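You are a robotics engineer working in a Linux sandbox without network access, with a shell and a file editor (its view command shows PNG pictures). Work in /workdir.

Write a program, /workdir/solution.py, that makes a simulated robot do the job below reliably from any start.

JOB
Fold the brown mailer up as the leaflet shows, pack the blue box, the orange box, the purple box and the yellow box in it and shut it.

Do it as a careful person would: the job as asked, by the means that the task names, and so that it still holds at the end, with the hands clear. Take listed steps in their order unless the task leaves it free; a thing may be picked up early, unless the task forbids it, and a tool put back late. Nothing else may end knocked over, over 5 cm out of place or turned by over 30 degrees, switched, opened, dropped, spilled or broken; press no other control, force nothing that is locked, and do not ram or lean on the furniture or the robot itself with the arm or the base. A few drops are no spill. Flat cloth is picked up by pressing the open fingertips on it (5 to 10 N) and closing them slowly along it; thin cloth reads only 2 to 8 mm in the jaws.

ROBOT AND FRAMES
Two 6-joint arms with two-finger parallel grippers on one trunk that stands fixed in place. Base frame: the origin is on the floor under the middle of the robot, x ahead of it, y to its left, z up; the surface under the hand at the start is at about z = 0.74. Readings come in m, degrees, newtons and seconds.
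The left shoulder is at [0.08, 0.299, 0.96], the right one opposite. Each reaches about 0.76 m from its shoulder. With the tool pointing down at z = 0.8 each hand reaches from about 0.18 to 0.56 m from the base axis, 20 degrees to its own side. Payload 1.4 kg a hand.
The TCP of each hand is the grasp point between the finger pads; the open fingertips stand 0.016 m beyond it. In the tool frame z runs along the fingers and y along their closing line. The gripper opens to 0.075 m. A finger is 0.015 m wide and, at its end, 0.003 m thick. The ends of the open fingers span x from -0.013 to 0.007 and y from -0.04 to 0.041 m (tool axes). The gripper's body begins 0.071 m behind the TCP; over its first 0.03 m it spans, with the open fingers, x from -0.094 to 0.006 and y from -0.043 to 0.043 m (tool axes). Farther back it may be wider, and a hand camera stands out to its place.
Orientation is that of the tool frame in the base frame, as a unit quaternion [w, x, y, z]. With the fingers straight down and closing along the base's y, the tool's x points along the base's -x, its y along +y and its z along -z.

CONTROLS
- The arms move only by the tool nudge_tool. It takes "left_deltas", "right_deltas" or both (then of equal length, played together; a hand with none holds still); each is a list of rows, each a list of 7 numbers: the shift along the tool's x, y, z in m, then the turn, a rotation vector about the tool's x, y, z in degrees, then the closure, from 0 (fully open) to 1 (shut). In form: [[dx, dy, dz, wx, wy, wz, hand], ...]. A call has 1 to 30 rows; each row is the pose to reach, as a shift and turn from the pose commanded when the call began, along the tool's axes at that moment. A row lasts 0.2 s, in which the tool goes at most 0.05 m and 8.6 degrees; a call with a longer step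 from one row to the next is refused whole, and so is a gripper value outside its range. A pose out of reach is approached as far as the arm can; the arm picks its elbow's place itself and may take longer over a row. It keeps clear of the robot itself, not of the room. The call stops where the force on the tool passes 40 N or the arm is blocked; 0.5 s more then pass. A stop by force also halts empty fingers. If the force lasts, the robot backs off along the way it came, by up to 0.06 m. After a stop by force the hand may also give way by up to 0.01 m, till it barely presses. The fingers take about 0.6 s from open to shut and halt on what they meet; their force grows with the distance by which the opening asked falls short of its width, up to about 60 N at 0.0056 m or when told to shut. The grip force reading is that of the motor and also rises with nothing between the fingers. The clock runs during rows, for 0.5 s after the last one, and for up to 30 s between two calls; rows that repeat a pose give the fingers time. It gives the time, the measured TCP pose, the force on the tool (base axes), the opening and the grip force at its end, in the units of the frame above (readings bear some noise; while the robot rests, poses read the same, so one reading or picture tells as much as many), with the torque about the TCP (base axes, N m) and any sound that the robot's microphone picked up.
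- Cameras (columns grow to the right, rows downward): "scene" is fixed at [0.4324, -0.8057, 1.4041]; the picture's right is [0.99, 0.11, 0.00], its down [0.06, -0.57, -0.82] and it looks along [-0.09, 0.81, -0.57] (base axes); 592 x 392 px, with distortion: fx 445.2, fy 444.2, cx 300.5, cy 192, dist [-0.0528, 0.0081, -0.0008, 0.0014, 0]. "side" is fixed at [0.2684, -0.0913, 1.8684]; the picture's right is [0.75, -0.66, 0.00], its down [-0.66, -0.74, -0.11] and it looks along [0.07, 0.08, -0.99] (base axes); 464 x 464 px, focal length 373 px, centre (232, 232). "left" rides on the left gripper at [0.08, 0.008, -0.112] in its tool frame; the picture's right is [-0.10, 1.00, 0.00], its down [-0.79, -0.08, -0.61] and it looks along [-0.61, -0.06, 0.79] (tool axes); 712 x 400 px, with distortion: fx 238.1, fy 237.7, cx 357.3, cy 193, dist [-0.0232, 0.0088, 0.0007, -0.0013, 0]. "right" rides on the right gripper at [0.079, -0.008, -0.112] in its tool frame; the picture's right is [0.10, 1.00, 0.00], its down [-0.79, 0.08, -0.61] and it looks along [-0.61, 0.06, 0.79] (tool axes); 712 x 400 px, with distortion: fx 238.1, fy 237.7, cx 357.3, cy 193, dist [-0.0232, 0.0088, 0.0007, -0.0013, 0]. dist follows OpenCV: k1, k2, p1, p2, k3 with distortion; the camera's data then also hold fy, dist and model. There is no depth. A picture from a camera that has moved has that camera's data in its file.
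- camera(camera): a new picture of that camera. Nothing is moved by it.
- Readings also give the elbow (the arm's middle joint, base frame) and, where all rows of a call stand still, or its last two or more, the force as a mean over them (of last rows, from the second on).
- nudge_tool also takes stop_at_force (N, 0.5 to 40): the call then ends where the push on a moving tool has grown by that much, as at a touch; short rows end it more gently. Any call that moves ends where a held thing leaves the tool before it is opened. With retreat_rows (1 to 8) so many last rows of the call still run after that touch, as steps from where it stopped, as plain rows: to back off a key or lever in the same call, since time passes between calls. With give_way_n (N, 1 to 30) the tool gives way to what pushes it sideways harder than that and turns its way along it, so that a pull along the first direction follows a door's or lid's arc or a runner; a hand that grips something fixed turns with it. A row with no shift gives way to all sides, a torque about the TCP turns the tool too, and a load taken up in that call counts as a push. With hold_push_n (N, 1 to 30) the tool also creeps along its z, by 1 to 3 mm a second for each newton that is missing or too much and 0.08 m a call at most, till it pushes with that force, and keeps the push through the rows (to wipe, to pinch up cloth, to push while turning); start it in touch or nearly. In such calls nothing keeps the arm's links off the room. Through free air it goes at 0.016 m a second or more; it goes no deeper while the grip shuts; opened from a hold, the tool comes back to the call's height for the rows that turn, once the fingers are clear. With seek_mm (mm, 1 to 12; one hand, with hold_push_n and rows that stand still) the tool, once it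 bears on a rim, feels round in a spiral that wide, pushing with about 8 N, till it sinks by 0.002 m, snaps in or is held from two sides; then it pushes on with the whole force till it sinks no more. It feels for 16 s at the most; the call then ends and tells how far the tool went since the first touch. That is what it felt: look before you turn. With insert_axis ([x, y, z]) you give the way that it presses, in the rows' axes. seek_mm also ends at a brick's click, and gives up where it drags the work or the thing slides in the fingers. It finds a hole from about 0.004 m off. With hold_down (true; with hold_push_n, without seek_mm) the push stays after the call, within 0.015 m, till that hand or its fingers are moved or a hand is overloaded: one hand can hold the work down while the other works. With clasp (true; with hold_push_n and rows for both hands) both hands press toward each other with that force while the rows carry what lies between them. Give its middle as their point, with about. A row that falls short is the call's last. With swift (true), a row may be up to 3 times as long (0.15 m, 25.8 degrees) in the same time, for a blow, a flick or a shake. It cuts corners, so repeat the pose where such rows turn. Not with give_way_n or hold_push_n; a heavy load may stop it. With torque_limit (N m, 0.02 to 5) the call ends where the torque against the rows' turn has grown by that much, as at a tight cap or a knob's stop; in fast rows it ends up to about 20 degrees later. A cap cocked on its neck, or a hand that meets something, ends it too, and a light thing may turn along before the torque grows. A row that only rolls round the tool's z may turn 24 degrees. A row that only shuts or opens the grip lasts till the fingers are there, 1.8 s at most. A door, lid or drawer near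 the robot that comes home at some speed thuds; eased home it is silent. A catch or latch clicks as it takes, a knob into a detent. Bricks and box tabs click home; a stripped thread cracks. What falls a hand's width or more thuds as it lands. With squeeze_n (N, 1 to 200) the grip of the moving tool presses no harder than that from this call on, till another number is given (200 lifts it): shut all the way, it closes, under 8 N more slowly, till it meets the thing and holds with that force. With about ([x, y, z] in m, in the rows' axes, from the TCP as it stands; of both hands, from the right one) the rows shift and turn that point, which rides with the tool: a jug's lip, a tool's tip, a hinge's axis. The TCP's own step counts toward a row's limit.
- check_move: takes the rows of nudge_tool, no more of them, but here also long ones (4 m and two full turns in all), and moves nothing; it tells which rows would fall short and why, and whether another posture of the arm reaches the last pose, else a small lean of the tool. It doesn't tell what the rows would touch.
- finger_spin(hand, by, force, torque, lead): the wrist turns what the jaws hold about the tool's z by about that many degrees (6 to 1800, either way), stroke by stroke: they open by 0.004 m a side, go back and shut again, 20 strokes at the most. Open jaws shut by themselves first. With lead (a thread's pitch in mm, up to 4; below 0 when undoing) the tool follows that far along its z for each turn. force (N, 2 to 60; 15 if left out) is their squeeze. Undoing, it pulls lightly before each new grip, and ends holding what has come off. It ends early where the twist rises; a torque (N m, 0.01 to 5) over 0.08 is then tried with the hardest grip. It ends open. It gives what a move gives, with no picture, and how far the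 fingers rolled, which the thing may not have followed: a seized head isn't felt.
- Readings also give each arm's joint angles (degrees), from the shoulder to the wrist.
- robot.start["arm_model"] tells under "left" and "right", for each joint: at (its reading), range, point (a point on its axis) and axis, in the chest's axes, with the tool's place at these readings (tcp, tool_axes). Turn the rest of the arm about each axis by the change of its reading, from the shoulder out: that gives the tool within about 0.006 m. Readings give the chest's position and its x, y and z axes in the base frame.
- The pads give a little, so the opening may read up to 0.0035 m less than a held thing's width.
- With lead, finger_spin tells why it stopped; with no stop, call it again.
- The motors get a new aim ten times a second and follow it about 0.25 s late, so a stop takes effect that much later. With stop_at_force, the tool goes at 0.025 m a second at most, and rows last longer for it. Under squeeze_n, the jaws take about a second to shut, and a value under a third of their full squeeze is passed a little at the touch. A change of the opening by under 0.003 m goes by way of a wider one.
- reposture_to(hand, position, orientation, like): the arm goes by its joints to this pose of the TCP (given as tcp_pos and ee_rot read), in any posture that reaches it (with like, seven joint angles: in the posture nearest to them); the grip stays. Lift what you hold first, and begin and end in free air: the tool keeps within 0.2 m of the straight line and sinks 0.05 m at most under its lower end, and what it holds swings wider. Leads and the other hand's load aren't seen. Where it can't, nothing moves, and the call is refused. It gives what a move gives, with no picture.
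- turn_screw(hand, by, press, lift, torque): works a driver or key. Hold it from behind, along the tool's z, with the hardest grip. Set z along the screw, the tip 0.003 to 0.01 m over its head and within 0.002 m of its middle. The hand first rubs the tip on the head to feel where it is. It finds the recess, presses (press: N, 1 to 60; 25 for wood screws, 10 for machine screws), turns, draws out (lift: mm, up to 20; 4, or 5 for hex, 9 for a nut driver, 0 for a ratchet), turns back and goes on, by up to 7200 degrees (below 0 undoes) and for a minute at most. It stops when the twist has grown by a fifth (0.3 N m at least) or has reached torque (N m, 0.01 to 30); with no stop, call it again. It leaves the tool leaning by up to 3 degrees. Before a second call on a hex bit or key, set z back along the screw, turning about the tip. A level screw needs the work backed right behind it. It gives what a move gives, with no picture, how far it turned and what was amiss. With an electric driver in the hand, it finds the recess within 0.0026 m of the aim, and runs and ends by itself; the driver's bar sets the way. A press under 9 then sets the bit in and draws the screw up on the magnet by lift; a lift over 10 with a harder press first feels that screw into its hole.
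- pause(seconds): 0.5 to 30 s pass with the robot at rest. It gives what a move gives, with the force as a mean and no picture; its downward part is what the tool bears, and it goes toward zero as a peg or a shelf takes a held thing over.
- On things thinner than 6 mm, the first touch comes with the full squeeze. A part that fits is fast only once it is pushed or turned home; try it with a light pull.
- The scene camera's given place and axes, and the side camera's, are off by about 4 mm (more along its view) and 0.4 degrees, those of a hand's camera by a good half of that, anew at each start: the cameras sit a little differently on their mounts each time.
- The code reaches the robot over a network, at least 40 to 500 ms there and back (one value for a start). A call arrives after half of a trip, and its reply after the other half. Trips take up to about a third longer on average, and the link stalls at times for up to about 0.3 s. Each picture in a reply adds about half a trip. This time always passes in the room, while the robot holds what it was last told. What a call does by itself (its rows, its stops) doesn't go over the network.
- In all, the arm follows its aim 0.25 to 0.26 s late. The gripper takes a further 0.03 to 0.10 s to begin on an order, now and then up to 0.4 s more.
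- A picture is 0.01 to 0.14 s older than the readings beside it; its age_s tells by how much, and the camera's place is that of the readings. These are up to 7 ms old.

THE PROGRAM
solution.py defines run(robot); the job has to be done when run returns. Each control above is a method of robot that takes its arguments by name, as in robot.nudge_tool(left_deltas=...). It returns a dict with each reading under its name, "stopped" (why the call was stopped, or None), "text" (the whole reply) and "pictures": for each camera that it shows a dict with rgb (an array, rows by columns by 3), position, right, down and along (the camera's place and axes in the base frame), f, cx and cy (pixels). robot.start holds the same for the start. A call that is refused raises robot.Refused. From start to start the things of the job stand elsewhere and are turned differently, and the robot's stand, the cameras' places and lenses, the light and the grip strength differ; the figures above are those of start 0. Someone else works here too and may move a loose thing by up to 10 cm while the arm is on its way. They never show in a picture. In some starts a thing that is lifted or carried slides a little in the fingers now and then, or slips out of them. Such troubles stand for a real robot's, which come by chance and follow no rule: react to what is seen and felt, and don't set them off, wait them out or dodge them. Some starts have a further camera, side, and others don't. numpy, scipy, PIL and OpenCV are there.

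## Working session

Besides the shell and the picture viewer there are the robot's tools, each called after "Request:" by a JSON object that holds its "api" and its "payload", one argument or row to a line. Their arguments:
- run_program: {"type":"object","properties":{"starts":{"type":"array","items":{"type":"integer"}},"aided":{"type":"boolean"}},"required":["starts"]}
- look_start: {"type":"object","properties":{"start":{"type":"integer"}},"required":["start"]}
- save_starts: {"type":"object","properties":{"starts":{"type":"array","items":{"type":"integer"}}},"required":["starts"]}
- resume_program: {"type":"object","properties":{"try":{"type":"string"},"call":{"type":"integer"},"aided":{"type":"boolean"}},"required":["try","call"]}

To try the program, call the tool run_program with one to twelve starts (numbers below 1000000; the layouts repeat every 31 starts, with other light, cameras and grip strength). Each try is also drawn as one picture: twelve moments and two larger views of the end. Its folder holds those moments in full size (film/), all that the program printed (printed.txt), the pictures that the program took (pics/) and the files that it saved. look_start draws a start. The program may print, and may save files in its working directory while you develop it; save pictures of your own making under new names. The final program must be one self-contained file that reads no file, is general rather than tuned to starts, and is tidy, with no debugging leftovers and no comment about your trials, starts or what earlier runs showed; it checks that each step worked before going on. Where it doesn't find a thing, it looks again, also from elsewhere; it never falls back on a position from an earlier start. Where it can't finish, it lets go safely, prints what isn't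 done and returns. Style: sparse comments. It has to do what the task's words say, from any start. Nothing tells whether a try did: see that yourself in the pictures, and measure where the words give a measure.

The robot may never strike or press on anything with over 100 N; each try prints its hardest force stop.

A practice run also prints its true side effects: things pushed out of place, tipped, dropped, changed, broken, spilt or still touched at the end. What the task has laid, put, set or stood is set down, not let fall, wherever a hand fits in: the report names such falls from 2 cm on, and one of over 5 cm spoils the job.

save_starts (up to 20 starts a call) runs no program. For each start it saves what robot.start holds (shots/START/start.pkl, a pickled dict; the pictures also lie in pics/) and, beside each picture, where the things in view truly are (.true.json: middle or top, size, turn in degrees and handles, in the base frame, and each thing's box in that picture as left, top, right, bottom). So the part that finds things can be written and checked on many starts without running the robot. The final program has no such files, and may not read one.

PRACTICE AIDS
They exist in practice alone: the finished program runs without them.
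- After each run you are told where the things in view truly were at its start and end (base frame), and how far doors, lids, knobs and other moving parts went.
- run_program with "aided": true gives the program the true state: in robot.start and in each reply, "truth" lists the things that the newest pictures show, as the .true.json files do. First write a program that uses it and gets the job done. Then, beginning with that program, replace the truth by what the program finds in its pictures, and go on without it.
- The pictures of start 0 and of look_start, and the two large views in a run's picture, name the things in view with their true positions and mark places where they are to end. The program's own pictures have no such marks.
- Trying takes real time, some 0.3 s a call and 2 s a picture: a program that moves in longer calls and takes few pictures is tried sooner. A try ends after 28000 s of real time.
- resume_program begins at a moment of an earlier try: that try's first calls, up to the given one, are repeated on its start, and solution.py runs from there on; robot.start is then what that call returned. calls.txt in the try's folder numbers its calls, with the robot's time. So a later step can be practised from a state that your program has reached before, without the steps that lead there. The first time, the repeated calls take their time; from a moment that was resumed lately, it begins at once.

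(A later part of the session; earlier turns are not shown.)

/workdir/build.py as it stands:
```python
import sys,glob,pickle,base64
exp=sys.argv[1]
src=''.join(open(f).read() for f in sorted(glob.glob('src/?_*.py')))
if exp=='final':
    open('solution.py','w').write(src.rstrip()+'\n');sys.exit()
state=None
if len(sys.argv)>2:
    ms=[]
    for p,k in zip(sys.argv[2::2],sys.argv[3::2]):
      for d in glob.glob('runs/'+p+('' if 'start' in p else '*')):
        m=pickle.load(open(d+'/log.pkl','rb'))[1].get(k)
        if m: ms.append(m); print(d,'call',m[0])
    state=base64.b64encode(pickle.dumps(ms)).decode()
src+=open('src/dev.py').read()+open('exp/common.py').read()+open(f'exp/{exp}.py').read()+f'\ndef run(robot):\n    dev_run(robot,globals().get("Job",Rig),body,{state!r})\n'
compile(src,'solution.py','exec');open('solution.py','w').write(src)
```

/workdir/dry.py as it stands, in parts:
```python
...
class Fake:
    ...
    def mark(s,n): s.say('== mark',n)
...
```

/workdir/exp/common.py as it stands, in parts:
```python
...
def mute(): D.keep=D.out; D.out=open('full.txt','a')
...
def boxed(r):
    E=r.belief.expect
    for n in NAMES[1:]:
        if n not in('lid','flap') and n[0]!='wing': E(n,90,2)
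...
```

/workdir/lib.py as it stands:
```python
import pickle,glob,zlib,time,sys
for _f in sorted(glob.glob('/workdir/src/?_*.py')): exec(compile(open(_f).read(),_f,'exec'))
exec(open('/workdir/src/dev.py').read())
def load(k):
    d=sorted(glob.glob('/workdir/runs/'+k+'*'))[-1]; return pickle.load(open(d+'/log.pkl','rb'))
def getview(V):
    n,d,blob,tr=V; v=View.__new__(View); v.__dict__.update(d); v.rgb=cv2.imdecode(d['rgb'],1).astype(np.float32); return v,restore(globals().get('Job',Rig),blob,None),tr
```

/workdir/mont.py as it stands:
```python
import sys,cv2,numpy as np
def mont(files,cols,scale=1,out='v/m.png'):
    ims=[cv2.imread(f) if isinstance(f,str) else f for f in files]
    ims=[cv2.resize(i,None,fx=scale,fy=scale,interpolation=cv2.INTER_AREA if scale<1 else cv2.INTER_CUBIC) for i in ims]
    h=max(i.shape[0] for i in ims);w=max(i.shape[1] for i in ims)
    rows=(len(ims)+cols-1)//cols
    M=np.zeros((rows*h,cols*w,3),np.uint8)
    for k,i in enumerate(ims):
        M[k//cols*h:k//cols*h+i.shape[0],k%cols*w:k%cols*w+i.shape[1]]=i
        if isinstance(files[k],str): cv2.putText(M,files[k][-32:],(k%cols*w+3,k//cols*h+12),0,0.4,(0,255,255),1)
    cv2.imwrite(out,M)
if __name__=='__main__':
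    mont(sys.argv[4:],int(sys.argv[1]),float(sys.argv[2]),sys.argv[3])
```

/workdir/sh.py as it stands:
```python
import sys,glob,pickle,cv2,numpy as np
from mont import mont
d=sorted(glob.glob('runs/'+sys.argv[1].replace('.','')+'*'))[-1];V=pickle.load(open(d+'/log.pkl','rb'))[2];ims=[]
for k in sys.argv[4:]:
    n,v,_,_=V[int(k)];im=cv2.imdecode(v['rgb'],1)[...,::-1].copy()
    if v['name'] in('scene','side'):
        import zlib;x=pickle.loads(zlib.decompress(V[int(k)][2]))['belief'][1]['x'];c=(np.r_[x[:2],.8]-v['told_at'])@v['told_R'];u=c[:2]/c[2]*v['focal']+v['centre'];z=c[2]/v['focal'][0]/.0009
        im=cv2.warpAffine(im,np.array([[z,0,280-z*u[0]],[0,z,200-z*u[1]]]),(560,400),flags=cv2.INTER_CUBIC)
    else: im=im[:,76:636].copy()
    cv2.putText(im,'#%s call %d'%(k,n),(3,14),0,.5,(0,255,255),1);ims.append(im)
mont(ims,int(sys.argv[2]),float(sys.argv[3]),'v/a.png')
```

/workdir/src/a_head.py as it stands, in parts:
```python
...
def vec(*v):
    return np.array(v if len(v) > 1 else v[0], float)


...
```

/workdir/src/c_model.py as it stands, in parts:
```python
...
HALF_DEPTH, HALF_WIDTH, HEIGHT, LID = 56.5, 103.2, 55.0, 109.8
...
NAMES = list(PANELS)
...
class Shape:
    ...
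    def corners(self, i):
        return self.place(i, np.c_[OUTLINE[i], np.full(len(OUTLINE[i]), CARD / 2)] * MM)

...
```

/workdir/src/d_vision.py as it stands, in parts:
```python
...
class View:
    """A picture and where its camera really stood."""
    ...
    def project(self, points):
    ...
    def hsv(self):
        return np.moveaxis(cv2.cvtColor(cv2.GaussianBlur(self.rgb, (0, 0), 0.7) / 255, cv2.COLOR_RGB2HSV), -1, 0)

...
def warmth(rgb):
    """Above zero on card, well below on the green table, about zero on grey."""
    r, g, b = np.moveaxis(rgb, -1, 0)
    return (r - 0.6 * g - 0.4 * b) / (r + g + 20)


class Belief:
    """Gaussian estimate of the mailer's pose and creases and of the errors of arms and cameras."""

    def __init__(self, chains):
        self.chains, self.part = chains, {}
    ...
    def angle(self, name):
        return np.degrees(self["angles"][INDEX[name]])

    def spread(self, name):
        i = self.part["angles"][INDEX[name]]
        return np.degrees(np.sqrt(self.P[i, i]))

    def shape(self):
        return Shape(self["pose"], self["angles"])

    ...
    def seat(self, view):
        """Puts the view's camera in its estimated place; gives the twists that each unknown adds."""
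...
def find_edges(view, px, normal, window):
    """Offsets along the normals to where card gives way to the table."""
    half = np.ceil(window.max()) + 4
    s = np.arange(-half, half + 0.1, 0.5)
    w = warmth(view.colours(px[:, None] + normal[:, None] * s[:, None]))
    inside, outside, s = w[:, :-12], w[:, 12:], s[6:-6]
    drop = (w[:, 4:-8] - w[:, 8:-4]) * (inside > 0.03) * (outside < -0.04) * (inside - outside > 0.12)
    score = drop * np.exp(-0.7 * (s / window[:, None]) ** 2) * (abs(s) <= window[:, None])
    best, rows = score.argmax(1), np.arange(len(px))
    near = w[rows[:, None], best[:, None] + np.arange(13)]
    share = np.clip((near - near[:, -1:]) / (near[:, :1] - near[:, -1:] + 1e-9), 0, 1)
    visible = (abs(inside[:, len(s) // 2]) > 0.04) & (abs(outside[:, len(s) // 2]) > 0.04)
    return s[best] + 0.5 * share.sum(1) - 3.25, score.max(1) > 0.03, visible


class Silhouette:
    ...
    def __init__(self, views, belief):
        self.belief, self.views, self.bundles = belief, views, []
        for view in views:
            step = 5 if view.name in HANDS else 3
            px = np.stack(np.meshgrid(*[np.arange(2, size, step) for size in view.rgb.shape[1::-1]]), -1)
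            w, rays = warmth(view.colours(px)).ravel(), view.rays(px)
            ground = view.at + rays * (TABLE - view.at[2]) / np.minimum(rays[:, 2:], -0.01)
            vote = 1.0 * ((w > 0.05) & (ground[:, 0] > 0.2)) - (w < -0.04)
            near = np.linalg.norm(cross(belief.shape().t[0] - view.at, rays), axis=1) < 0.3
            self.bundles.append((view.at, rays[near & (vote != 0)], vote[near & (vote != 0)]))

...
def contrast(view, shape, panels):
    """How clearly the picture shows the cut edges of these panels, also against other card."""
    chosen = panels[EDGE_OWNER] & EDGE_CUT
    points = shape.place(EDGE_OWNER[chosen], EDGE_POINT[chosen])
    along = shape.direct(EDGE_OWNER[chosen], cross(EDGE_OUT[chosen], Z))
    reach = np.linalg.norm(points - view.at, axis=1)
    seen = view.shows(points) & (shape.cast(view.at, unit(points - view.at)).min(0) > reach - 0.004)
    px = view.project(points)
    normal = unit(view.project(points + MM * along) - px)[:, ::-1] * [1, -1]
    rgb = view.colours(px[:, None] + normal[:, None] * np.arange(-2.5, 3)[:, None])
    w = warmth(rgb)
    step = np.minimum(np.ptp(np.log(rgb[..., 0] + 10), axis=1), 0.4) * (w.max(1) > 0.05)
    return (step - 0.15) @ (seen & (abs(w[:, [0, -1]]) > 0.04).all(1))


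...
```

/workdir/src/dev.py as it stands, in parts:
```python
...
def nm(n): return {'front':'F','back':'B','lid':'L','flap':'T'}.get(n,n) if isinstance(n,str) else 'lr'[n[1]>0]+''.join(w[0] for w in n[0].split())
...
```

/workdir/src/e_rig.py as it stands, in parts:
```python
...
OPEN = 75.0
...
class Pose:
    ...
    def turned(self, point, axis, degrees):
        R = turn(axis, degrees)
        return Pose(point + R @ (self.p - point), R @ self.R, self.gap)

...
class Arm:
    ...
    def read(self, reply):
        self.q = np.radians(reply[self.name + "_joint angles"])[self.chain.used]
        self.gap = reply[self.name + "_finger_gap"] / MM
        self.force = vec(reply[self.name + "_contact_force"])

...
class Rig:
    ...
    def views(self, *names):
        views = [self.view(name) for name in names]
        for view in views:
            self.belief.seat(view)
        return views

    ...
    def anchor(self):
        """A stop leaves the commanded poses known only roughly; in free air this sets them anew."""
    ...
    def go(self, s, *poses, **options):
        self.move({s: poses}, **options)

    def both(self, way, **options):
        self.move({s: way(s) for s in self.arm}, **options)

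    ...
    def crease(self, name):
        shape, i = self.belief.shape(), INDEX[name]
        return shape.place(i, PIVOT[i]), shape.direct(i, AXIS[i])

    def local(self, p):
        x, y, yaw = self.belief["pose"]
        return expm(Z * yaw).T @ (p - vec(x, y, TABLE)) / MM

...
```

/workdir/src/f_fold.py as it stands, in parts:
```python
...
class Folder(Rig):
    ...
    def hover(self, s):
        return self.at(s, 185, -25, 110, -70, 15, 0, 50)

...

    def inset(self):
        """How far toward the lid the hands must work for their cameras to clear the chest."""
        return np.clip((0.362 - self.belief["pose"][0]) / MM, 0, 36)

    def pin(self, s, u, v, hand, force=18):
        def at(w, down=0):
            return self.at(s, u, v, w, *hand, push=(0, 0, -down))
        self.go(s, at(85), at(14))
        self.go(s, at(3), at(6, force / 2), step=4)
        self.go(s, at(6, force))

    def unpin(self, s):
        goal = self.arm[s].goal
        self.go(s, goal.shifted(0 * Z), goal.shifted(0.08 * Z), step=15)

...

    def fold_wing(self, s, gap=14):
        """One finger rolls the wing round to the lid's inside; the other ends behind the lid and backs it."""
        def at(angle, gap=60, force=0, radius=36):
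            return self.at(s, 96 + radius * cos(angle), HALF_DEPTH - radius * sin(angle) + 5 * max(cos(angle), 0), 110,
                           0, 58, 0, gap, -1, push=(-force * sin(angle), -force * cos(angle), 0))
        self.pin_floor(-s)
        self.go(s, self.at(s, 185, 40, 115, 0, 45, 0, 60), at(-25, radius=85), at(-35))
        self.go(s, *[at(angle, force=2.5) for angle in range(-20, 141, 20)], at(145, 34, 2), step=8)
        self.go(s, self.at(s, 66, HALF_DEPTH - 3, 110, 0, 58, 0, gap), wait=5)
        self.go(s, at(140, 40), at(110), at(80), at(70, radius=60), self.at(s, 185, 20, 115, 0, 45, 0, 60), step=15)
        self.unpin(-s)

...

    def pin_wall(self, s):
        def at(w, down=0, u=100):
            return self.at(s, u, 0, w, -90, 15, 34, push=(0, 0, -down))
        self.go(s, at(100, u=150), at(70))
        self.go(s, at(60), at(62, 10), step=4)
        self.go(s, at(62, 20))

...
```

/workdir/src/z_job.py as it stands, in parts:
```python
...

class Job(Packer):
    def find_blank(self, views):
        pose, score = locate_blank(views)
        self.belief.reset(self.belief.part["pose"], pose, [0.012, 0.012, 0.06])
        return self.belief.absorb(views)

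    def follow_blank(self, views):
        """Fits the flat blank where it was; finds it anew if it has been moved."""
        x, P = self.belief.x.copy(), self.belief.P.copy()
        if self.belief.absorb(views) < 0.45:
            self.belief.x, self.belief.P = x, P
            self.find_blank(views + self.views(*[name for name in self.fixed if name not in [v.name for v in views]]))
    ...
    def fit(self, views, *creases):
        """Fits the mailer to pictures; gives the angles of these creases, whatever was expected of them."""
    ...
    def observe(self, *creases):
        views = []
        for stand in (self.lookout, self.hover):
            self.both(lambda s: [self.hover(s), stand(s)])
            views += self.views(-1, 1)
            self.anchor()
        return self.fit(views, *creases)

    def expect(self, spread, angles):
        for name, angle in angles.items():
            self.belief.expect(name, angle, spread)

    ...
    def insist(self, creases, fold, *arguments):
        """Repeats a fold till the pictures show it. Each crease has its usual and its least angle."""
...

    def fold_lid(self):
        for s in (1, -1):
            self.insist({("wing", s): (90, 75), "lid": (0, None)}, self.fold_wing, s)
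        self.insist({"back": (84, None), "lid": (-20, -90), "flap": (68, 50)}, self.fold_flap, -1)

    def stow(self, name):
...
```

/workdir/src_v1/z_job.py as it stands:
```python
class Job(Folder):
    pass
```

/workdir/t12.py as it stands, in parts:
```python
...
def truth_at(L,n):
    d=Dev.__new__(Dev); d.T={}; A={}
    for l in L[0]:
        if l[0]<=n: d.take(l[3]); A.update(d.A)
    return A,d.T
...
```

Request:
{"api": "resume_program", "payload": {
  "try": "092_start20",
  "call": 371,
  "aided": true
}}

```text
start 20: the program ran to its end; ended at 942 s after 15 calls; force stops 0; side effects: sm box is still touched; sm box flap is still touched; sm box right dust is still touched; picture: runs/093_start20/film.png
truly, at the start (base frame, m): brown mailer middle [0.435, -0.082, 0.741], turned -96.0 degrees; blue box middle [0.356, 0.226, 0.757], turned -74.0 degrees; brown mailer inside top [0.439, -0.082, 0.743], turned -96.0 degrees; orange box middle [0.506, 0.41, 0.754], turned -15.0 degrees; purple box middle [0.708, -0.268, 0.754], turned 119.0 degrees; yellow box middle [0.629, -0.376, 0.751], turned 93.0 degrees; brown mailer left front ear middle [0.366, 0.051, 0.741], turned to -0.0 degrees (shut 90.0, open 0.0); brown mailer front wall middle [0.352, -0.073, 0.741], turned to 0.0 degrees (shut 90.0, open 0.0); brown mailer left outer wall middle [0.449, 0.048, 0.741], turned to -0.0 degrees (shut 90.0, open 0.0); brown mailer left wall top middle [0.453, 0.079, 0.741], turned to 0.0 degrees (shut 90.0, open 0.0); brown mailer left inner wall middle [0.456, 0.109, 0.741], turned to 0.0 degrees (shut 90.0, open 0.0); brown mailer right inner wall middle [0.414, -0.273, 0.741], turned to 0.0 degrees (shut 90.0, open 0.0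); brown mailer left back ear middle [0.531, 0.033, 0.741], turned to 0.0 degrees (shut 90.0, open 0.0); brown mailer right wall top middle [0.417, -0.243, 0.741], turned to 0.0 degrees (shut 90.0, open 0.0); brown mailer right front ear middle [0.339, -0.197, 0.741], turned to -0.0 degrees (shut 90.0, open 0.0); brown mailer back wall middle [0.519, -0.091, 0.741], turned to -0.0 degrees (shut 90.0, open 0.0)
truly, at the end (base frame, m): brown mailer middle [0.405, -0.001, 0.741], turned -90.0 degrees; blue box middle [0.493, 0.441, 0.757], turned 0.0 degrees; brown mailer inside top [0.409, -0.001, 0.743], turned -90.0 degrees; orange box middle [0.377, 0.446, 0.754], turned 1.0 degrees; purple box middle [0.497, -0.47, 0.754], turned 30.0 degrees; yellow box middle [0.366, -0.459, 0.751], turned -1.0 degrees; brown mailer front wall middle [0.349, 0.0, 0.769], turned to 91.1 degrees (shut 90.0, open 0.0); brown mailer right lid wing middle [0.446, -0.113, 0.851], turned to 14.3 degrees (shut 90.0, open 0.0); brown mailer left inner wall middle [0.406, 0.096, 0.771], turned to 99.4 degrees (shut 90.0, open 0.0); brown mailer back wall middle [0.461, -0.001, 0.769], turned to 91.4 degrees (shut 90.0, open 0.0); brown mailer left front ear middle [0.375, 0.099, 0.767], turned to 89.5 degrees (shut 90.0, open 0.0); brown mailer left outer wall middle [0.406, 0.103, 0.769], turned to 89.6 degrees (shut 90.0, open 0.0); brown mailer left wall top middle [0.406, 0.099, 0.797], turned to 79.7 degrees (shut 90.0, open 0.0); brown mailer left back ear middle [0.437, 0.099, 0.767], turned to 89.5 degrees (shut 90.0, open 0.0); brown mailer lid middle [0.452, -0.001, 0.851], turned to 7.2 degrees (shut 90.0, open 0.0); brown mailer right wall top middle [0.404, -0.101, 0.797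], turned to 80.1 degrees (shut 90.0, open 0.0)
truly, parts that move: brown mailer left front ear turns from 90 (shut) to 0 (open) degrees: -0 at the start, -0 to 95 on the way, 89.5 at the end; brown mailer front wall turns from 90 (shut) to 0 (open) degrees: 0 at the start, 0 to 92.4 on the way, 91.1 at the end; brown mailer left outer wall turns from 90 (shut) to 0 (open) degrees: -0 at the start, -0 to 90.6 on the way, 89.6 at the end; brown mailer left wall top turns from 90 (shut) to 0 (open) degrees: 0 at the start, 0 to 99 on the way, 79.7 at the end; brown mailer left inner wall turns from 90 (shut) to 0 (open) degrees: 0 at the start, -1.4 to 105.2 on the way, 99.4 at the end; brown mailer right inner wall turns from 90 (shut) to 0 (open) degrees: 0 at the start, -2.2 to 111.4 on the way, 99 at the end; brown mailer left back ear turns from 90 (shut) to 0 (open) degrees: 0 at the start, 0 to 94.8 on the way, 89.5 at the end; brown mailer right wall top turns from 90 (shut) to 0 (open) degrees: 0 at the start, 0 to 99.1 on the way, 80.1 at the end
```

```bash
cd /workdir && ./lg 0 | cut -c1-150; python3 sh.py 093 2 1 0 1
```

```text
pin_floor -1 M(6 8 1 y-1) B90 BL91 F91 lbe90 lfe90 li99 lo90 lt80 rt80
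375 R(126 80 104.2)e(1 -1 -6)F(1 7 -2)g60 rbe90
376 R(131 61 103.8)e(1 -12 -6)F(0 4 0)g60 
377 R(133 52 104.3)e(1 -9 -6)F(-2 1 -1)g60 BL93 rw7
   pic#0 right 
379 R(132 44 106.4)e(2 -4 -4)F(3 6 -1)g60 BL96 rw12
380 R(128 40 105.9)e(5 3 -4)F(4 6 -1)g60 BL99 rw15
   pic#1 right 
382 R(121 37 106.4)e(7 10 -4)F(4 7 0)g59 BL100 rw20
383 R(112 39 108.0)e(9 17 -2)F(5 5 0)g59 BL103 rw16
384 R(96 42 111.8)e(7 21 2)F(5 7 0)g59 
385 R(82 48 114.3)e(4 22 4)F(3 -4 2)g60 L10
386 R(74 56 116.9)e(6 23 7)F(4 -6 1)g60 BL99 L7
== mark end 386 real 29
```

View /workdir/v/a.png

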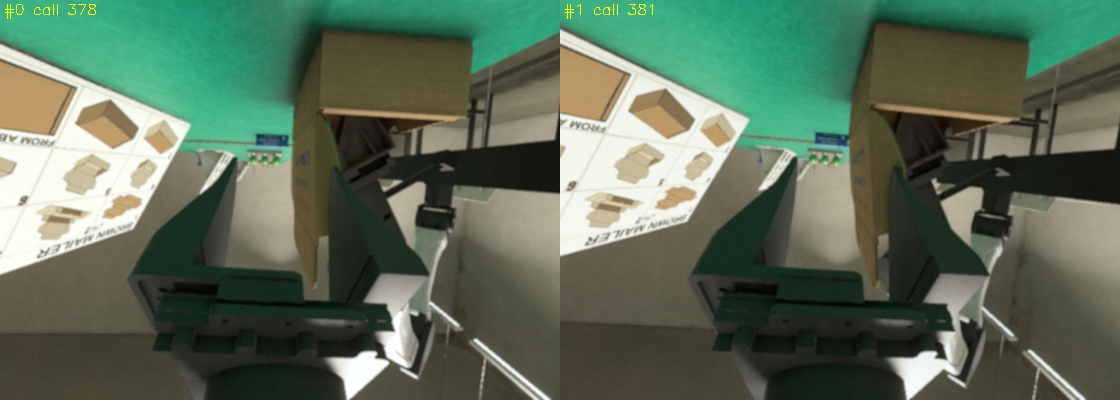

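```bash
cd /workdir && python3 - <<'E'
p='src/f_fold.py'; t=open(p).read()
a=t.index('    def fold_wing('); b=t.index('    def pin_wall(')
t=t[:a]+'''    def twist_wing(self, s):
        """Turns a wing in a pinch, since a push would only tip the lid."""
        point, axis = self.crease(("wing", s))

        def at(angle, gap=0, out=0):
            return self.at(s, 112 + out, HALF_DEPTH, 112 + out / 2, 0, 45, 0, gap).turned(point, axis, angle)
        self.go(s, at(0, 60, 50), at(0, 60))
        self.go(s, at(0), wait=3)
        self.go(s, *[at(angle) for angle in (25, 50, 75, 95, 75, 50)])
        self.go(s, at(50, 40), at(50, 40, 50))

    def crimp_wing(self, s):
        """One finger rolls the wing round to the lid's inside; the other ends behind the lid and backs it."""
        def at(u, v, gap=60, inward=0, ahead=0):
            return self.at(s, u, v, 110, 0, 58, 0, gap, -1, push=(-inward, ahead, 0))
        self.go(s, at(175, 30), at(135, 28))
        self.go(s, at(115, 24, 60, 1, -1), at(96, 20, 60, 2.5, -0.5), at(78, 25, 60, 2.2, 0.7), at(67, 35, 34, 1.2, 1.2), step=8)
        self.go(s, at(66, HALF_DEPTH - 9, 11), wait=5)
        self.go(s, at(68, 33, 40), at(84, 23), at(102, 21), at(175, 20), step=15)

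    def fold_wing(self, s):
        before_wing = [self.at(-s, u, -40, 90, -90, 30, 3, 30) for u in (160, 40)]
        self.go(-s, *before_wing)
        self.pin(-s, 40, -10, (-90, 30, 3, 30), 17)
        if self.belief.angle(("wing", s)) < 30:
            self.twist_wing(s)
        self.crimp_wing(s)
        self.unpin(-s)
        self.go(-s, *before_wing[::-1])

'''+t[b:]
open(p,'w').write(t)
E
cat > exp/w2.py <<'E'
def body(r):
    if not hasattr(D,'log'):
        boxed(r)
    for s in (1,-1):
        r.fold_wing(s); r.belief.expect(('wing',s),90,3)
        r.both(lambda s:[r.hover(s)])
    if hasattr(D,'log'):
        D.mark('w')
        for st in (r.lookout,r.hover,lambda s:r.at(s,95,-45,130,-90,18,6,75),lambda s:r.at(s,130,-10,190,-45,0,0,75)):
            mute(); r.both(lambda s:[r.hover(s),st(s)]); r.views(-1,1); D.out=D.keep
        r.both(lambda s:[r.hover(s)])
E
F=9 python3 dry.py w2 .402 0 -90; python3 build.py w2 092 roll_sides
```

```text
2 pin:22 Lf:base 8
3 pin:23 Lf:base 1 Lf:F 7
4 pin:24 chest 33 Lf:base 1 Lf:F 8
6 twist_wing:262 Rf:rw 0
7 twist_wing:263 Rf:rw 1
8 twist_wing:264 Rf:rw 1
10 crimp_wing:271 Rh:rw 11
11 crimp_wing:272 Rf:rw 2 Rf:L 2 Rf:T 2 Rh:rw 10
12 crimp_wing:273 Rh:rw 11
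13 unpin:28 Lf:base 1 Lf:F 8
17 pin:22 Rh:rw 2 Rf:base 8
18 pin:23 Rf:base 1 Rh:rw 2 Rf:F 7
19 pin:24 chest 33 Rf:base 1 Rf:F 8 Rh:rw 2
21 twist_wing:262 Lf:lw 0
22 twist_wing:263 arms 28 Lf:lw 1
23 twist_wing:264 Lf:lw 1
25 crimp_wing:271 Lh:lw 11
26 crimp_wing:272 Lf:lw 2 Lf:L 2 Lf:T 2 Lh:lw 10
27 crimp_wing:273 Lh:lw 11
28 unpin:28 Rf:base 1 Rf:F 8 Rh:rw 2
30 calls
runs/092_start20 call 371
```

```bash
cd /workdir && python3 - <<'E'
p='src/f_fold.py'; t=open(p).read()
t=t.replace("112 + out / 2, 0, 45, 0, gap)","122 + out / 2, 0, 36, 0, gap)").replace("(25, 50, 75, 95, 75, 50)","(22, 44, 66, 86, 66, 44)").replace("at(50, 40), at(50, 40, 50)","at(44, 40), at(44, 40, 50)")
t=t.replace("for u in (160, 40)]","for u in (160, 28)]").replace("self.pin(-s, 40, -10, (-90, 30, 3, 30), 17)","self.pin(-s, 28, -8, (-90, 30, 3, 30), 17)")
open(p,'w').write(t)
E
python3 dry.py w2 .402 0 -90; python3 build.py w2 092 roll_sides
```

```text
10 crimp_wing:271 Rh:rw 11
11 crimp_wing:272 Rh:rw 10
12 crimp_wing:273 Rh:rw 11
22 twist_wing:263 arms 33
25 crimp_wing:271 Lh:lw 11
26 crimp_wing:272 Lh:lw 10
27 crimp_wing:273 Lh:lw 11
30 calls
runs/092_start20 call 371
```

Request:
{"api": "resume_program", "payload": {
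  "try": "092_start20",
  "call": 371,
  "aided": true
}}

```text
start 20: the program ran to its end; ended at 1026 s after 43 calls; force stops 0; side effects: none; picture: runs/094_start20/film.png
truly, at the start (base frame, m): brown mailer middle [0.435, -0.082, 0.741], turned -96.0 degrees; blue box middle [0.356, 0.226, 0.757], turned -74.0 degrees; brown mailer inside top [0.439, -0.082, 0.743], turned -96.0 degrees; orange box middle [0.506, 0.41, 0.754], turned -15.0 degrees; purple box middle [0.708, -0.268, 0.754], turned 119.0 degrees; yellow box middle [0.629, -0.376, 0.751], turned 93.0 degrees; brown mailer left front ear middle [0.366, 0.051, 0.741], turned to -0.0 degrees (shut 90.0, open 0.0); brown mailer front wall middle [0.352, -0.073, 0.741], turned to 0.0 degrees (shut 90.0, open 0.0); brown mailer left outer wall middle [0.449, 0.048, 0.741], turned to -0.0 degrees (shut 90.0, open 0.0); brown mailer left wall top middle [0.453, 0.079, 0.741], turned to 0.0 degrees (shut 90.0, open 0.0); brown mailer left inner wall middle [0.456, 0.109, 0.741], turned to 0.0 degrees (shut 90.0, open 0.0); brown mailer right inner wall middle [0.414, -0.273, 0.741], turned to 0.0 degrees (shut 90.0, open 0.0); brown mailer left back ear middle [0.531, 0.033, 0.741], turned to 0.0 degrees (shut 90.0, open 0.0); brown mailer right wall top middle [0.417, -0.243, 0.741], turned to 0.0 degrees (shut 90.0, open 0.0); brown mailer right front ear middle [0.339, -0.197, 0.741], turned to -0.0 degrees (shut 90.0, open 0.0); brown mailer back wall middle [0.519, -0.091, 0.741], turned to -0.0 degrees (shut 90.0, open 0.0)
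truly, at the end (base frame, m): brown mailer middle [0.406, -0.001, 0.741], turned -89.0 degrees; blue box middle [0.493, 0.441, 0.757], turned 0.0 degrees; brown mailer inside top [0.41, -0.001, 0.743], turned -89.0 degrees; orange box middle [0.377, 0.446, 0.754], turned 1.0 degrees; purple box middle [0.497, -0.47, 0.754], turned 30.0 degrees; yellow box middle [0.366, -0.459, 0.751], turned -1.0 degrees; brown mailer left lid wing middle [0.455, 0.109, 0.853], turned to 28.9 degrees (shut 90.0, open 0.0); brown mailer left wall top middle [0.405, 0.099, 0.797], turned to 79.8 degrees (shut 90.0, open 0.0); brown mailer right wall top middle [0.407, -0.101, 0.797], turned to 80.2 degrees (shut 90.0, open 0.0); brown mailer right lid wing middle [0.446, -0.093, 0.853], turned to 88.2 degrees (shut 90.0, open 0.0); brown mailer left outer wall middle [0.405, 0.103, 0.769], turned to 89.6 degrees (shut 90.0, open 0.0); brown mailer right outer wall middle [0.407, -0.104, 0.769], turned to 89.6 degrees (shut 90.0, open 0.0); brown mailer left inner wall middle [0.405, 0.095, 0.771], turned to 99.3 degrees (shut 90.0, open 0.0); brown mailer right inner wall middle [0.407, -0.097, 0.771], turned to 99.0 degrees (shut 90.0, open 0.0); brown mailer left back ear middle [0.437, 0.099, 0.768], turned to 89.5 degrees (shut 90.0, open 0.0); brown mailer lid middle [0.465, 0.0, 0.851], turned to -1.1 degrees (shut 90.0, open 0.0)
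truly, parts that move: brown mailer left front ear turns from 90 (shut) to 0 (open) degrees: -0 at the start, -0 to 89.5 on the way, 89.5 at the end; brown mailer front wall turns from 90 (shut) to 0 (open) degrees: 0 at the start, 0 to 91.1 on the way, 91.1 at the end; brown mailer left outer wall turns from 90 (shut) to 0 (open) degrees: -0 at the start, -0 to 89.6 on the way, 89.6 at the end; brown mailer left wall top turns from 90 (shut) to 0 (open) degrees: 0 at the start, 0 to 79.8 on the way, 79.8 at the end; brown mailer left inner wall turns from 90 (shut) to 0 (open) degrees: 0 at the start, 0 to 99.4 on the way, 99.3 at the end; brown mailer right inner wall turns from 90 (shut) to 0 (open) degrees: 0 at the start, 0 to 99 on the way, 99 at the end; brown mailer left back ear turns from 90 (shut) to 0 (open) degrees: 0 at the start, 0 to 89.5 on the way, 89.5 at the end; brown mailer right wall top turns from 90 (shut) to 0 (open) degrees: 0 at the start, 0 to 80.2 on the way, 80.2 at the end
```

```bash
cd /workdir && ./lg 0 | cut -c1-150 | grep -v "g30 *$"; python3 sh.py 094 2 1 4 5 6 7
```

```text
372 L(-29 -39 90.0)e(-1 1 0)F(-4 -2 -1)g30 M(6 8 1 y-1) B90 BL91 F91 li99 lo90 lt80 ro90 rt80
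373 L(-29 -8 13.9)e(-1 0 0)F(0 -2 2)g30 ri99
376 R(112 55 124.6)e(0 -1 3)F(1 -1 2)g60 
377 R(113 55 122.8)e(1 -2 1)F(1 -1 2)g2 
378 R(107 40 122.5)e(-1 -2 1)F(-1 -4 3)g2 rw44
379 R(143 7 148.1)e(-1 0 2)F(-1 3 0)g40 rw39
380 R(134 27 105.5)e(-1 -1 -5)F(1 3 -1)g60 
381 R(71 36 110.3)e(4 1 0)F(5 1 -1)g34 B88 BL84 L-4 rw135
382 R(71 48 109.6)e(5 1 0)F(3 -1 0)g11 BL89 L1 rw163
383 R(174 19 110.4)e(-1 -1 0)F(-2 -4 0)g60 BL88 L-1 rw88
386 L(-185 -25 109.4)e(0 0 -1)F(0 -3 0)g50 R(187 -26 109.3)e(2 -1 -1)F(1 -3 0)g50 
389 R(29 -9 7.5)e(1 -1 2)F(-2 2 8)g29 
390 R(28 -9 8.6)e(0 -1 3)F(0 0 15)g29 
391 L(-109 55 122.1)e(3 -2 0)F(0 0 1)g60 
392 L(-109 57 120.6)e(3 0 -1)F(-1 1 1)g2 BL91 L3
393 L(-106 43 120.3)e(2 2 -2)F(1 -2 -4)g2 lw43
394 L(-146 8 144.8)e(-2 1 -2)F(2 4 0)g40 lw39
395 L(-136 28 108.7)e(-1 0 -1)F(-2 3 0)g60 
396 L(-64 42 114.3)e(3 7 4)F(-1 2 0)g34 BL88 L-2 lw30
397 L(-64 51 112.8)e(2 4 3)F(-1 0 -1)g11 lw19
398 L(-175 18 109.0)e(0 -2 -1)F(0 0 0)g60 lw29
401 L(-185 -25 109.3)e(0 0 -1)F(-2 -3 -1)g50 R(185 -27 109.3)e(0 -2 -1)F(1 -1 0)g50 
== mark w 401 real 92
414 L(-185 -24 108.0)e(0 1 -2)F(1 4 0)g50 R(184 -26 109.8)e(-1 -1 0)F(-2 2 0)g50 
== mark end 414 real 112
```

View /workdir/v/a.png

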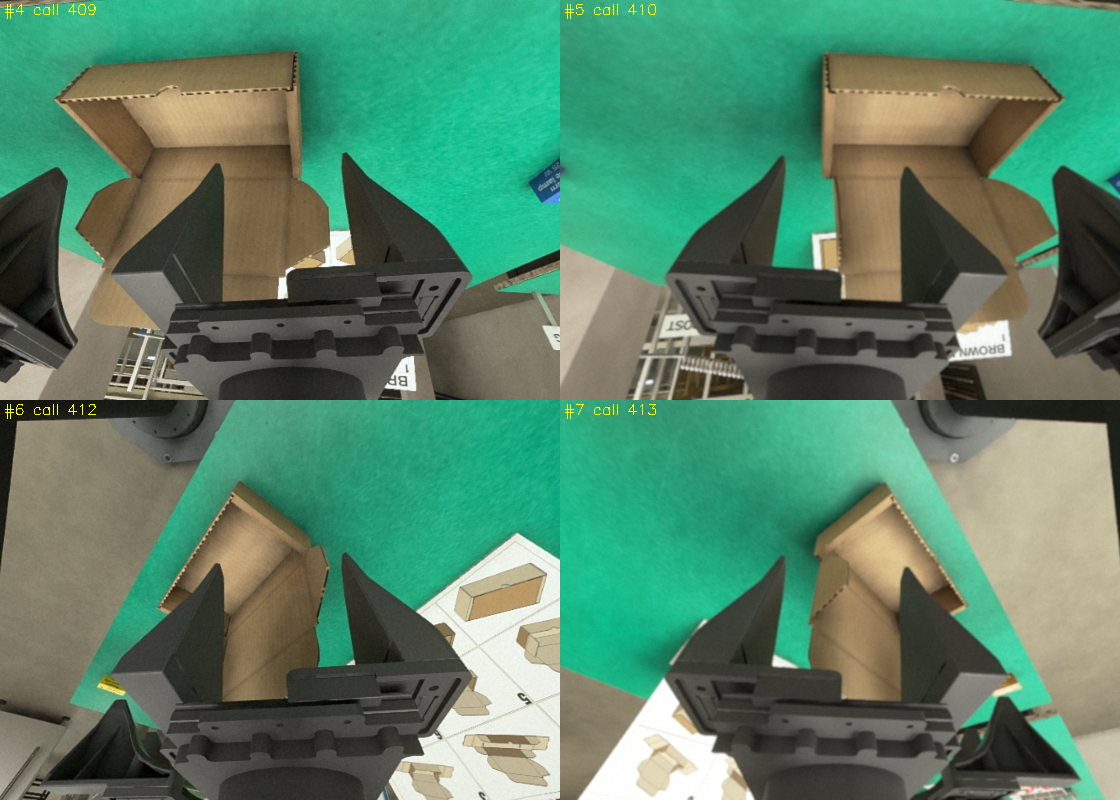

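```bash
cd /workdir && cat t12.py lib.py
```

```text
from lib import *
def truth_at(L,n):
    d=Dev.__new__(Dev); d.T={}; A={}
    for l in L[0]:
        if l[0]<=n: d.take(l[3]); A.update(d.A)
    return A,d.T
def groups(L):
    G=[]
    for V in L[2]:
        if G and V[0]-G[-1][-1][0]<=2: G[-1].append(V)
        else: G.append([V])
    return G
if __name__=='__main__':
    L=load(sys.argv[1])
    for g in groups(L)[4:]:
        vs=[getview(V)[0] for V in g][:2]; r=getview(g[0])[1]; B=r.belief; A,T=truth_at(L,g[-1][0])
        it=iter([vs,[]]); r.both=lambda *a:0; r.views=lambda *a:next(it)
        for v in vs: B.seat(v)
        t=time.time(); r.observe("front",("front ear",1),("front ear",-1),("back ear",1),("back ear",-1))
        print(g[-1][0],'%.1fs %.2f'%(time.time()-t,r.agreement),*['%s%.0f%+.0f'%(nm(n),A.get(nm(n),0),B.angle(n)-A.get(nm(n),0)) for n in NAMES[1:] if abs(B.angle(n)-A.get(nm(n),0))>4])
import pickle,glob,zlib,time,sys
for _f in sorted(glob.glob('/workdir/src/?_*.py')): exec(compile(open(_f).read(),_f,'exec'))
exec(open('/workdir/src/dev.py').read())
def load(k):
    d=sorted(glob.glob('/workdir/runs/'+k+'*'))[-1]; return pickle.load(open(d+'/log.pkl','rb'))
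def getview(V):
    n,d,blob,tr=V; v=View.__new__(View); v.__dict__.update(d); v.rgb=cv2.imdecode(d['rgb'],1).astype(np.float32); return v,restore(globals().get('Job',Rig),blob,None),tr
```

```bash
cd /workdir && cat > t13.py <<'E'
from t12 import *
L=load(sys.argv[1]); V=L[2]
A,T=truth_at(L,V[-1][0])
for ids in ([0,1,2,3],[0,1,4,5],[0,1,2,3,4,5],[4,5,6,7],[0,1,6,7]):
    r=getview(V[0])[1]; B=r.belief; vs=[getview(V[i])[0] for i in ids]
    for v in vs: B.seat(v)
    r.expect(5,{('wing',1):90,('wing',-1):90,'lid':0})
    r.fit(vs,('wing',1),('wing',-1))
    print(ids,'%.2f'%r.agreement,*['%s%.0f%+.0f'%(nm(n),A.get(nm(n),0),B.angle(n)-A.get(nm(n),0)) for n in NAMES[1:] if abs(B.angle(n)-A.get(nm(n),0))>1.5], r.local(vec(T['brown mailer']['centre'])))
E
python3 t13.py 094
```

```text
[0, 1, 2, 3] 0.70 B89+3 L-1-4 lt80+2 lw29-3 rt80+2 rw88+18 [3.5 5.5 1. ]
[0, 1, 4, 5] 0.72 B89+3 L-1-4 lt80+2 lw29-6 rt80+2 [4.3 6.  1. ]
[0, 1, 2, 3, 4, 5] 0.71 B89+3 L-1-4 lt80+2 lw29-5 rw88+14 [3.4 6.  1. ]
[4, 5, 6, 7] 0.77 B89+3 L-1-3 lt80+2 lw29-8 rt80+2 [3.4 5.4 1. ]
[0, 1, 6, 7] 0.82 B89+3 L-1-3 lt80+2 lw29-3 rt80+2 rw88-24 [3.4 5.6 1. ]
```

```bash
cd /workdir && cat >> lib.py <<'E'
def overlay(v,B,k=2,crop=None):
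    im=cv2.resize(v.rgb.astype(np.uint8),None,fx=k,fy=k,interpolation=cv2.INTER_CUBIC)[...,::-1].copy(); B.seat(v); sh=B.shape()
    for i in range(len(NAMES)): cv2.polylines(im,[np.round(((v.project(sh.corners(i))+.5)*k-.5)*8).astype(np.int32)],True,(0,0,255),1,cv2.LINE_AA,3)
    return im[crop[1]*k:crop[3]*k,crop[0]*k:crop[2]*k] if crop else im
E
cat > t14.py <<'E'
from t12 import *
L=load('094'); V=L[2]
r=getview(V[0])[1]; B=r.belief; vs=[getview(x)[0] for x in V]
for v in vs: B.seat(v)
r.expect(.1,{('wing',1):88.2,('wing',-1):28.9,'lid':-1.1,'back':89})
r.fit(vs)
cv2.imwrite('v/a.png',np.vstack([np.hstack([overlay(vs[2],B,2,(0,80,350,400)),overlay(vs[3],B,2,(362,80,712,400))]),np.hstack([overlay(vs[4],B,2,(70,40,420,360)),overlay(vs[5],B,2,(300,40,650,360))])]))
E
python3 t14.py
```

```text
(no output)
```

View /workdir/v/a.png

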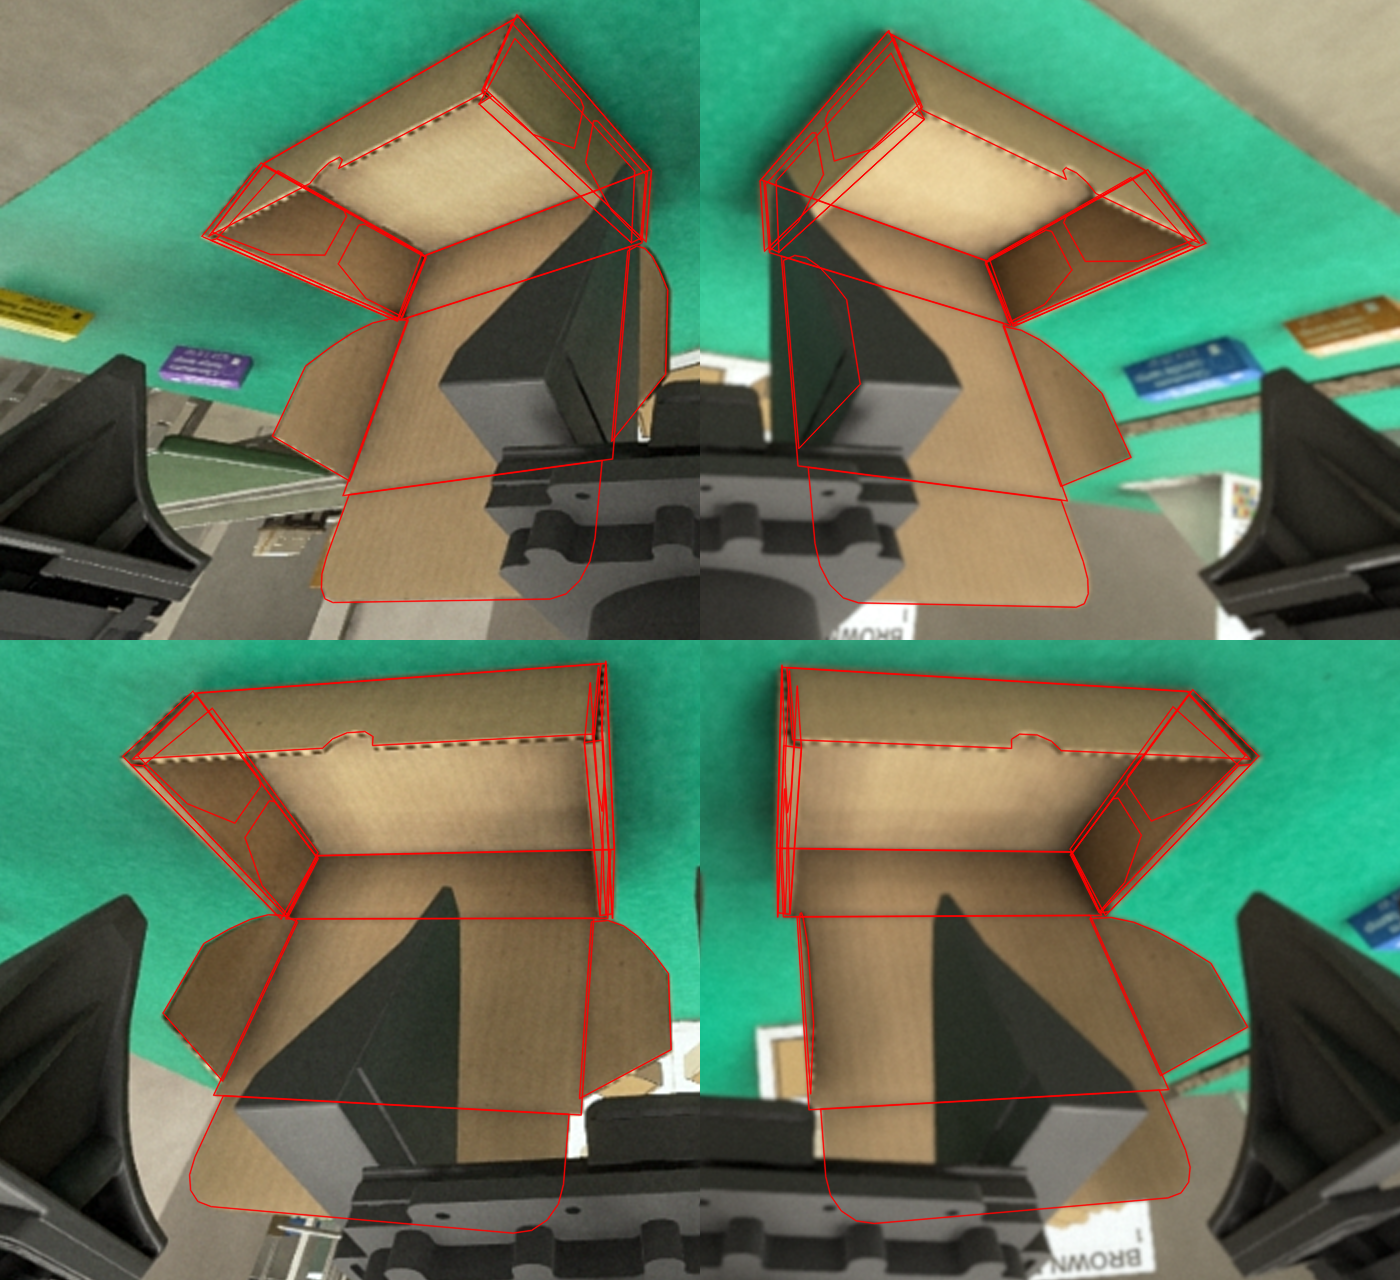

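```bash
cd /workdir && cat > t15.py <<'E'
from lib import *
for n in range(31):
    st=pickle.load(open(f'shots/{n}/start.pkl','rb')); o=[]
    for k,p in st['pictures'].items():
        v=View(k,p); h,s,val=v.hsv(); w=warmth(cv2.GaussianBlur(v.rgb,(0,0),1))
        m=(h>110)&(h<186)&(s>.2)&(val>.35)
        o.append('%s %.2f/%.2f'%(k[:2],*np.percentile(w[m],[50,95])))
        if k=='left':
            f=(val<.3); f[:200]=0; f[:,:200]=0; f[:,520:]=0; o.append('fing %.2f/%.2f'%tuple(np.percentile(w[f],[2,10])))
    print(n,*o)
E
python3 t15.py | awk 'NR%2==0'
```

```text
1 sc -0.40/-0.21 ri -0.45/-0.30 le -0.45/-0.30 fing -0.10/-0.03 si -0.51/-0.27
3 sc -0.42/-0.27 ri -0.39/-0.26 le -0.46/-0.31 fing -0.04/-0.02 si -0.45/-0.24
5 sc -0.38/-0.21 ri -0.38/-0.26 le -0.44/-0.25 fing -0.08/-0.05 si -0.51/-0.30
7 sc -0.52/-0.22 ri -0.38/-0.22 le -0.44/-0.24 fing -0.03/0.00 si -0.33/-0.17
9 sc -0.50/-0.20 ri -0.33/-0.16 le -0.46/-0.23 fing -0.08/-0.04 si -0.41/-0.23
11 sc -0.47/-0.23 ri -0.42/-0.28 le -0.46/-0.27 fing -0.20/-0.15 si -0.50/-0.27
13 sc -0.40/-0.24 ri -0.42/-0.29 le -0.41/-0.26 fing -0.09/-0.05 si -0.41/-0.22
15 sc -0.46/-0.29 ri -0.41/-0.27 le -0.44/-0.26 fing -0.04/-0.00 si -0.46/-0.22
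17 sc -0.49/-0.31 ri -0.44/-0.26 le -0.49/-0.27 fing -0.14/-0.06 si -0.50/-0.30
19 sc -0.41/-0.18 ri -0.48/-0.32 le -0.49/-0.30 fing -0.06/-0.02 si -0.45/-0.28
21 sc -0.42/-0.26 ri -0.39/-0.27 le -0.41/-0.27 fing -0.07/-0.03 si -0.36/-0.23
23 sc -0.54/-0.34 ri -0.52/-0.27 le -0.53/-0.31 fing -0.14/-0.07 si -0.47/-0.30
25 sc -0.50/-0.29 ri -0.40/-0.25 le -0.41/-0.26 fing -0.05/0.00 si -0.32/-0.19
27 sc -0.39/-0.21 ri -0.37/-0.24 le -0.41/-0.26 fing -0.07/-0.02 si -0.35/-0.19
29 sc -0.44/-0.20 ri -0.47/-0.24 le -0.41/-0.26 fing -0.03/-0.01 si -0.41/-0.25
```

```bash
cd /workdir && python3 - <<'E'
p='src/d_vision.py'; t=open(p).read()
t=t.replace('''    return (r - 0.6 * g - 0.4 * b) / (r + g + 20)
''','''    return (r - 0.6 * g - 0.4 * b) / (r + g + 20)


def verdict(w):
    """1 for a warmth that means card, -1 for the table, else 0."""
    return 1.0 * (w > 0.04) - (w < -0.17)
''')
t=t.replace("* (inside > 0.03) * (outside < -0.04) * (inside - outside > 0.12)","* (inside > 0.03) * (verdict(outside) < 0)")
t=t.replace("visible = (abs(inside[:, len(s) // 2]) > 0.04) & (abs(outside[:, len(s) // 2]) > 0.04)","visible = verdict(inside[:, len(s) // 2]) * verdict(outside[:, len(s) // 2]) != 0")
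t=t.replace("vote = 1.0 * ((w > 0.05) & (ground[:, 0] > 0.2)) - (w < -0.04)","vote = np.minimum(verdict(w), ground[:, 0] > 0.2)")
t=t.replace("(seen & (abs(w[:, [0, -1]]) > 0.04).all(1))","(seen & verdict(w[:, [0, -1]]).all(1))")
open(p,'w').write(t)
E
python3 t13.py 094
```

```text
[0, 1, 2, 3] 0.78 B89+3 L-1-4 lt80+2 lw29-3 rt80+2 rw88+18 [3.5 5.7 1. ]
[0, 1, 4, 5] 0.79 B89+3 L-1-4 lt80+2 lw29-6 rt80+2 rw88+2 [4.4 6.  1. ]
[0, 1, 2, 3, 4, 5] 0.78 B89+3 L-1-4 lt80+2 lw29-5 rw88+9 [3.5 6.1 1. ]
[4, 5, 6, 7] 0.83 B89+3 L-1-3 lt80+2 lw29-8 rt80+2 [3.3 5.3 1. ]
[0, 1, 6, 7] 0.89 B89+3 L-1-4 lt80+2 lw29-2 rt80+2 rw88+13 [3.4 5.8 1. ]
```

```bash
cd /workdir && python3 - <<'E'
p='src/f_fold.py'; t=open(p).read()
t=t.replace("""        self.go(s, at(175, 30), at(135, 28))
        self.go(s, at(115, 24, 60, 1, -1), at(96, 20, 60, 2.5, -0.5), at(78, 25, 60, 2.2, 0.7), at(67, 35, 34, 1.2, 1.2), step=8)
""","""        self.go(s, at(175, 44), at(135, 46))
        self.go(s, at(122, 39, 60, 1, -1), at(110, 28, 60, 2, -1.2), at(96, 23, 60, 2.5, -0.5), at(78, 26, 60, 2.2, 0.7),
                at(66, 35, 34, 1.2, 1.2), step=8)
""")
t=t.replace('''    def inset(self):''','''    def facing(self, s):
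        return self.at(s, 97, -45, 130, -90, 18, 6, OPEN)

    def inset(self):''')
open(p,'w').write(t)
p='src/z_job.py'; t=open(p).read()
t=t.replace('''        views = []
        for stand in (self.lookout, self.hover):
            self.both(lambda s: [self.hover(s), stand(s)])
            views += self.views(-1, 1)
            self.anchor()
''','''        views, tray_done = [], self.belief.spread(("outer", 1)) < 1 and self.belief.angle(("wing", 1)) > 1
        for stand in (self.lookout, self.facing if self.tray_done else self.hover):
            self.both(lambda s: [self.hover(s), stand(s)])
            views += self.views(-1, 1)
            self.anchor()
        self.both(lambda s: [self.hover(s)])
'''.replace('''views, tray_done = [], self.belief.spread(("outer", 1)) < 1 and self.belief.angle(("wing", 1)) > 1''','views = []'))
t=t.replace('''class Job(Packer):
''','''class Job(Packer):
    tray_done = False

''')
t=t.replace('''    def fold_lid(self):
        for s in (1, -1):
            self.insist({("wing", s): (90, 75), "lid": (0, None)}, self.fold_wing, s)
''','''    def fold_lid(self):
        self.tray_done = True
        for s in (1, -1):
            self.insist({("wing", s): (89, 81), "lid": (0, None)}, self.fold_wing, s)
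''')
open(p,'w').write(t)
E
python3 build.py j3 092 roll_sides
```

```text
runs/092_start20 call 371
```

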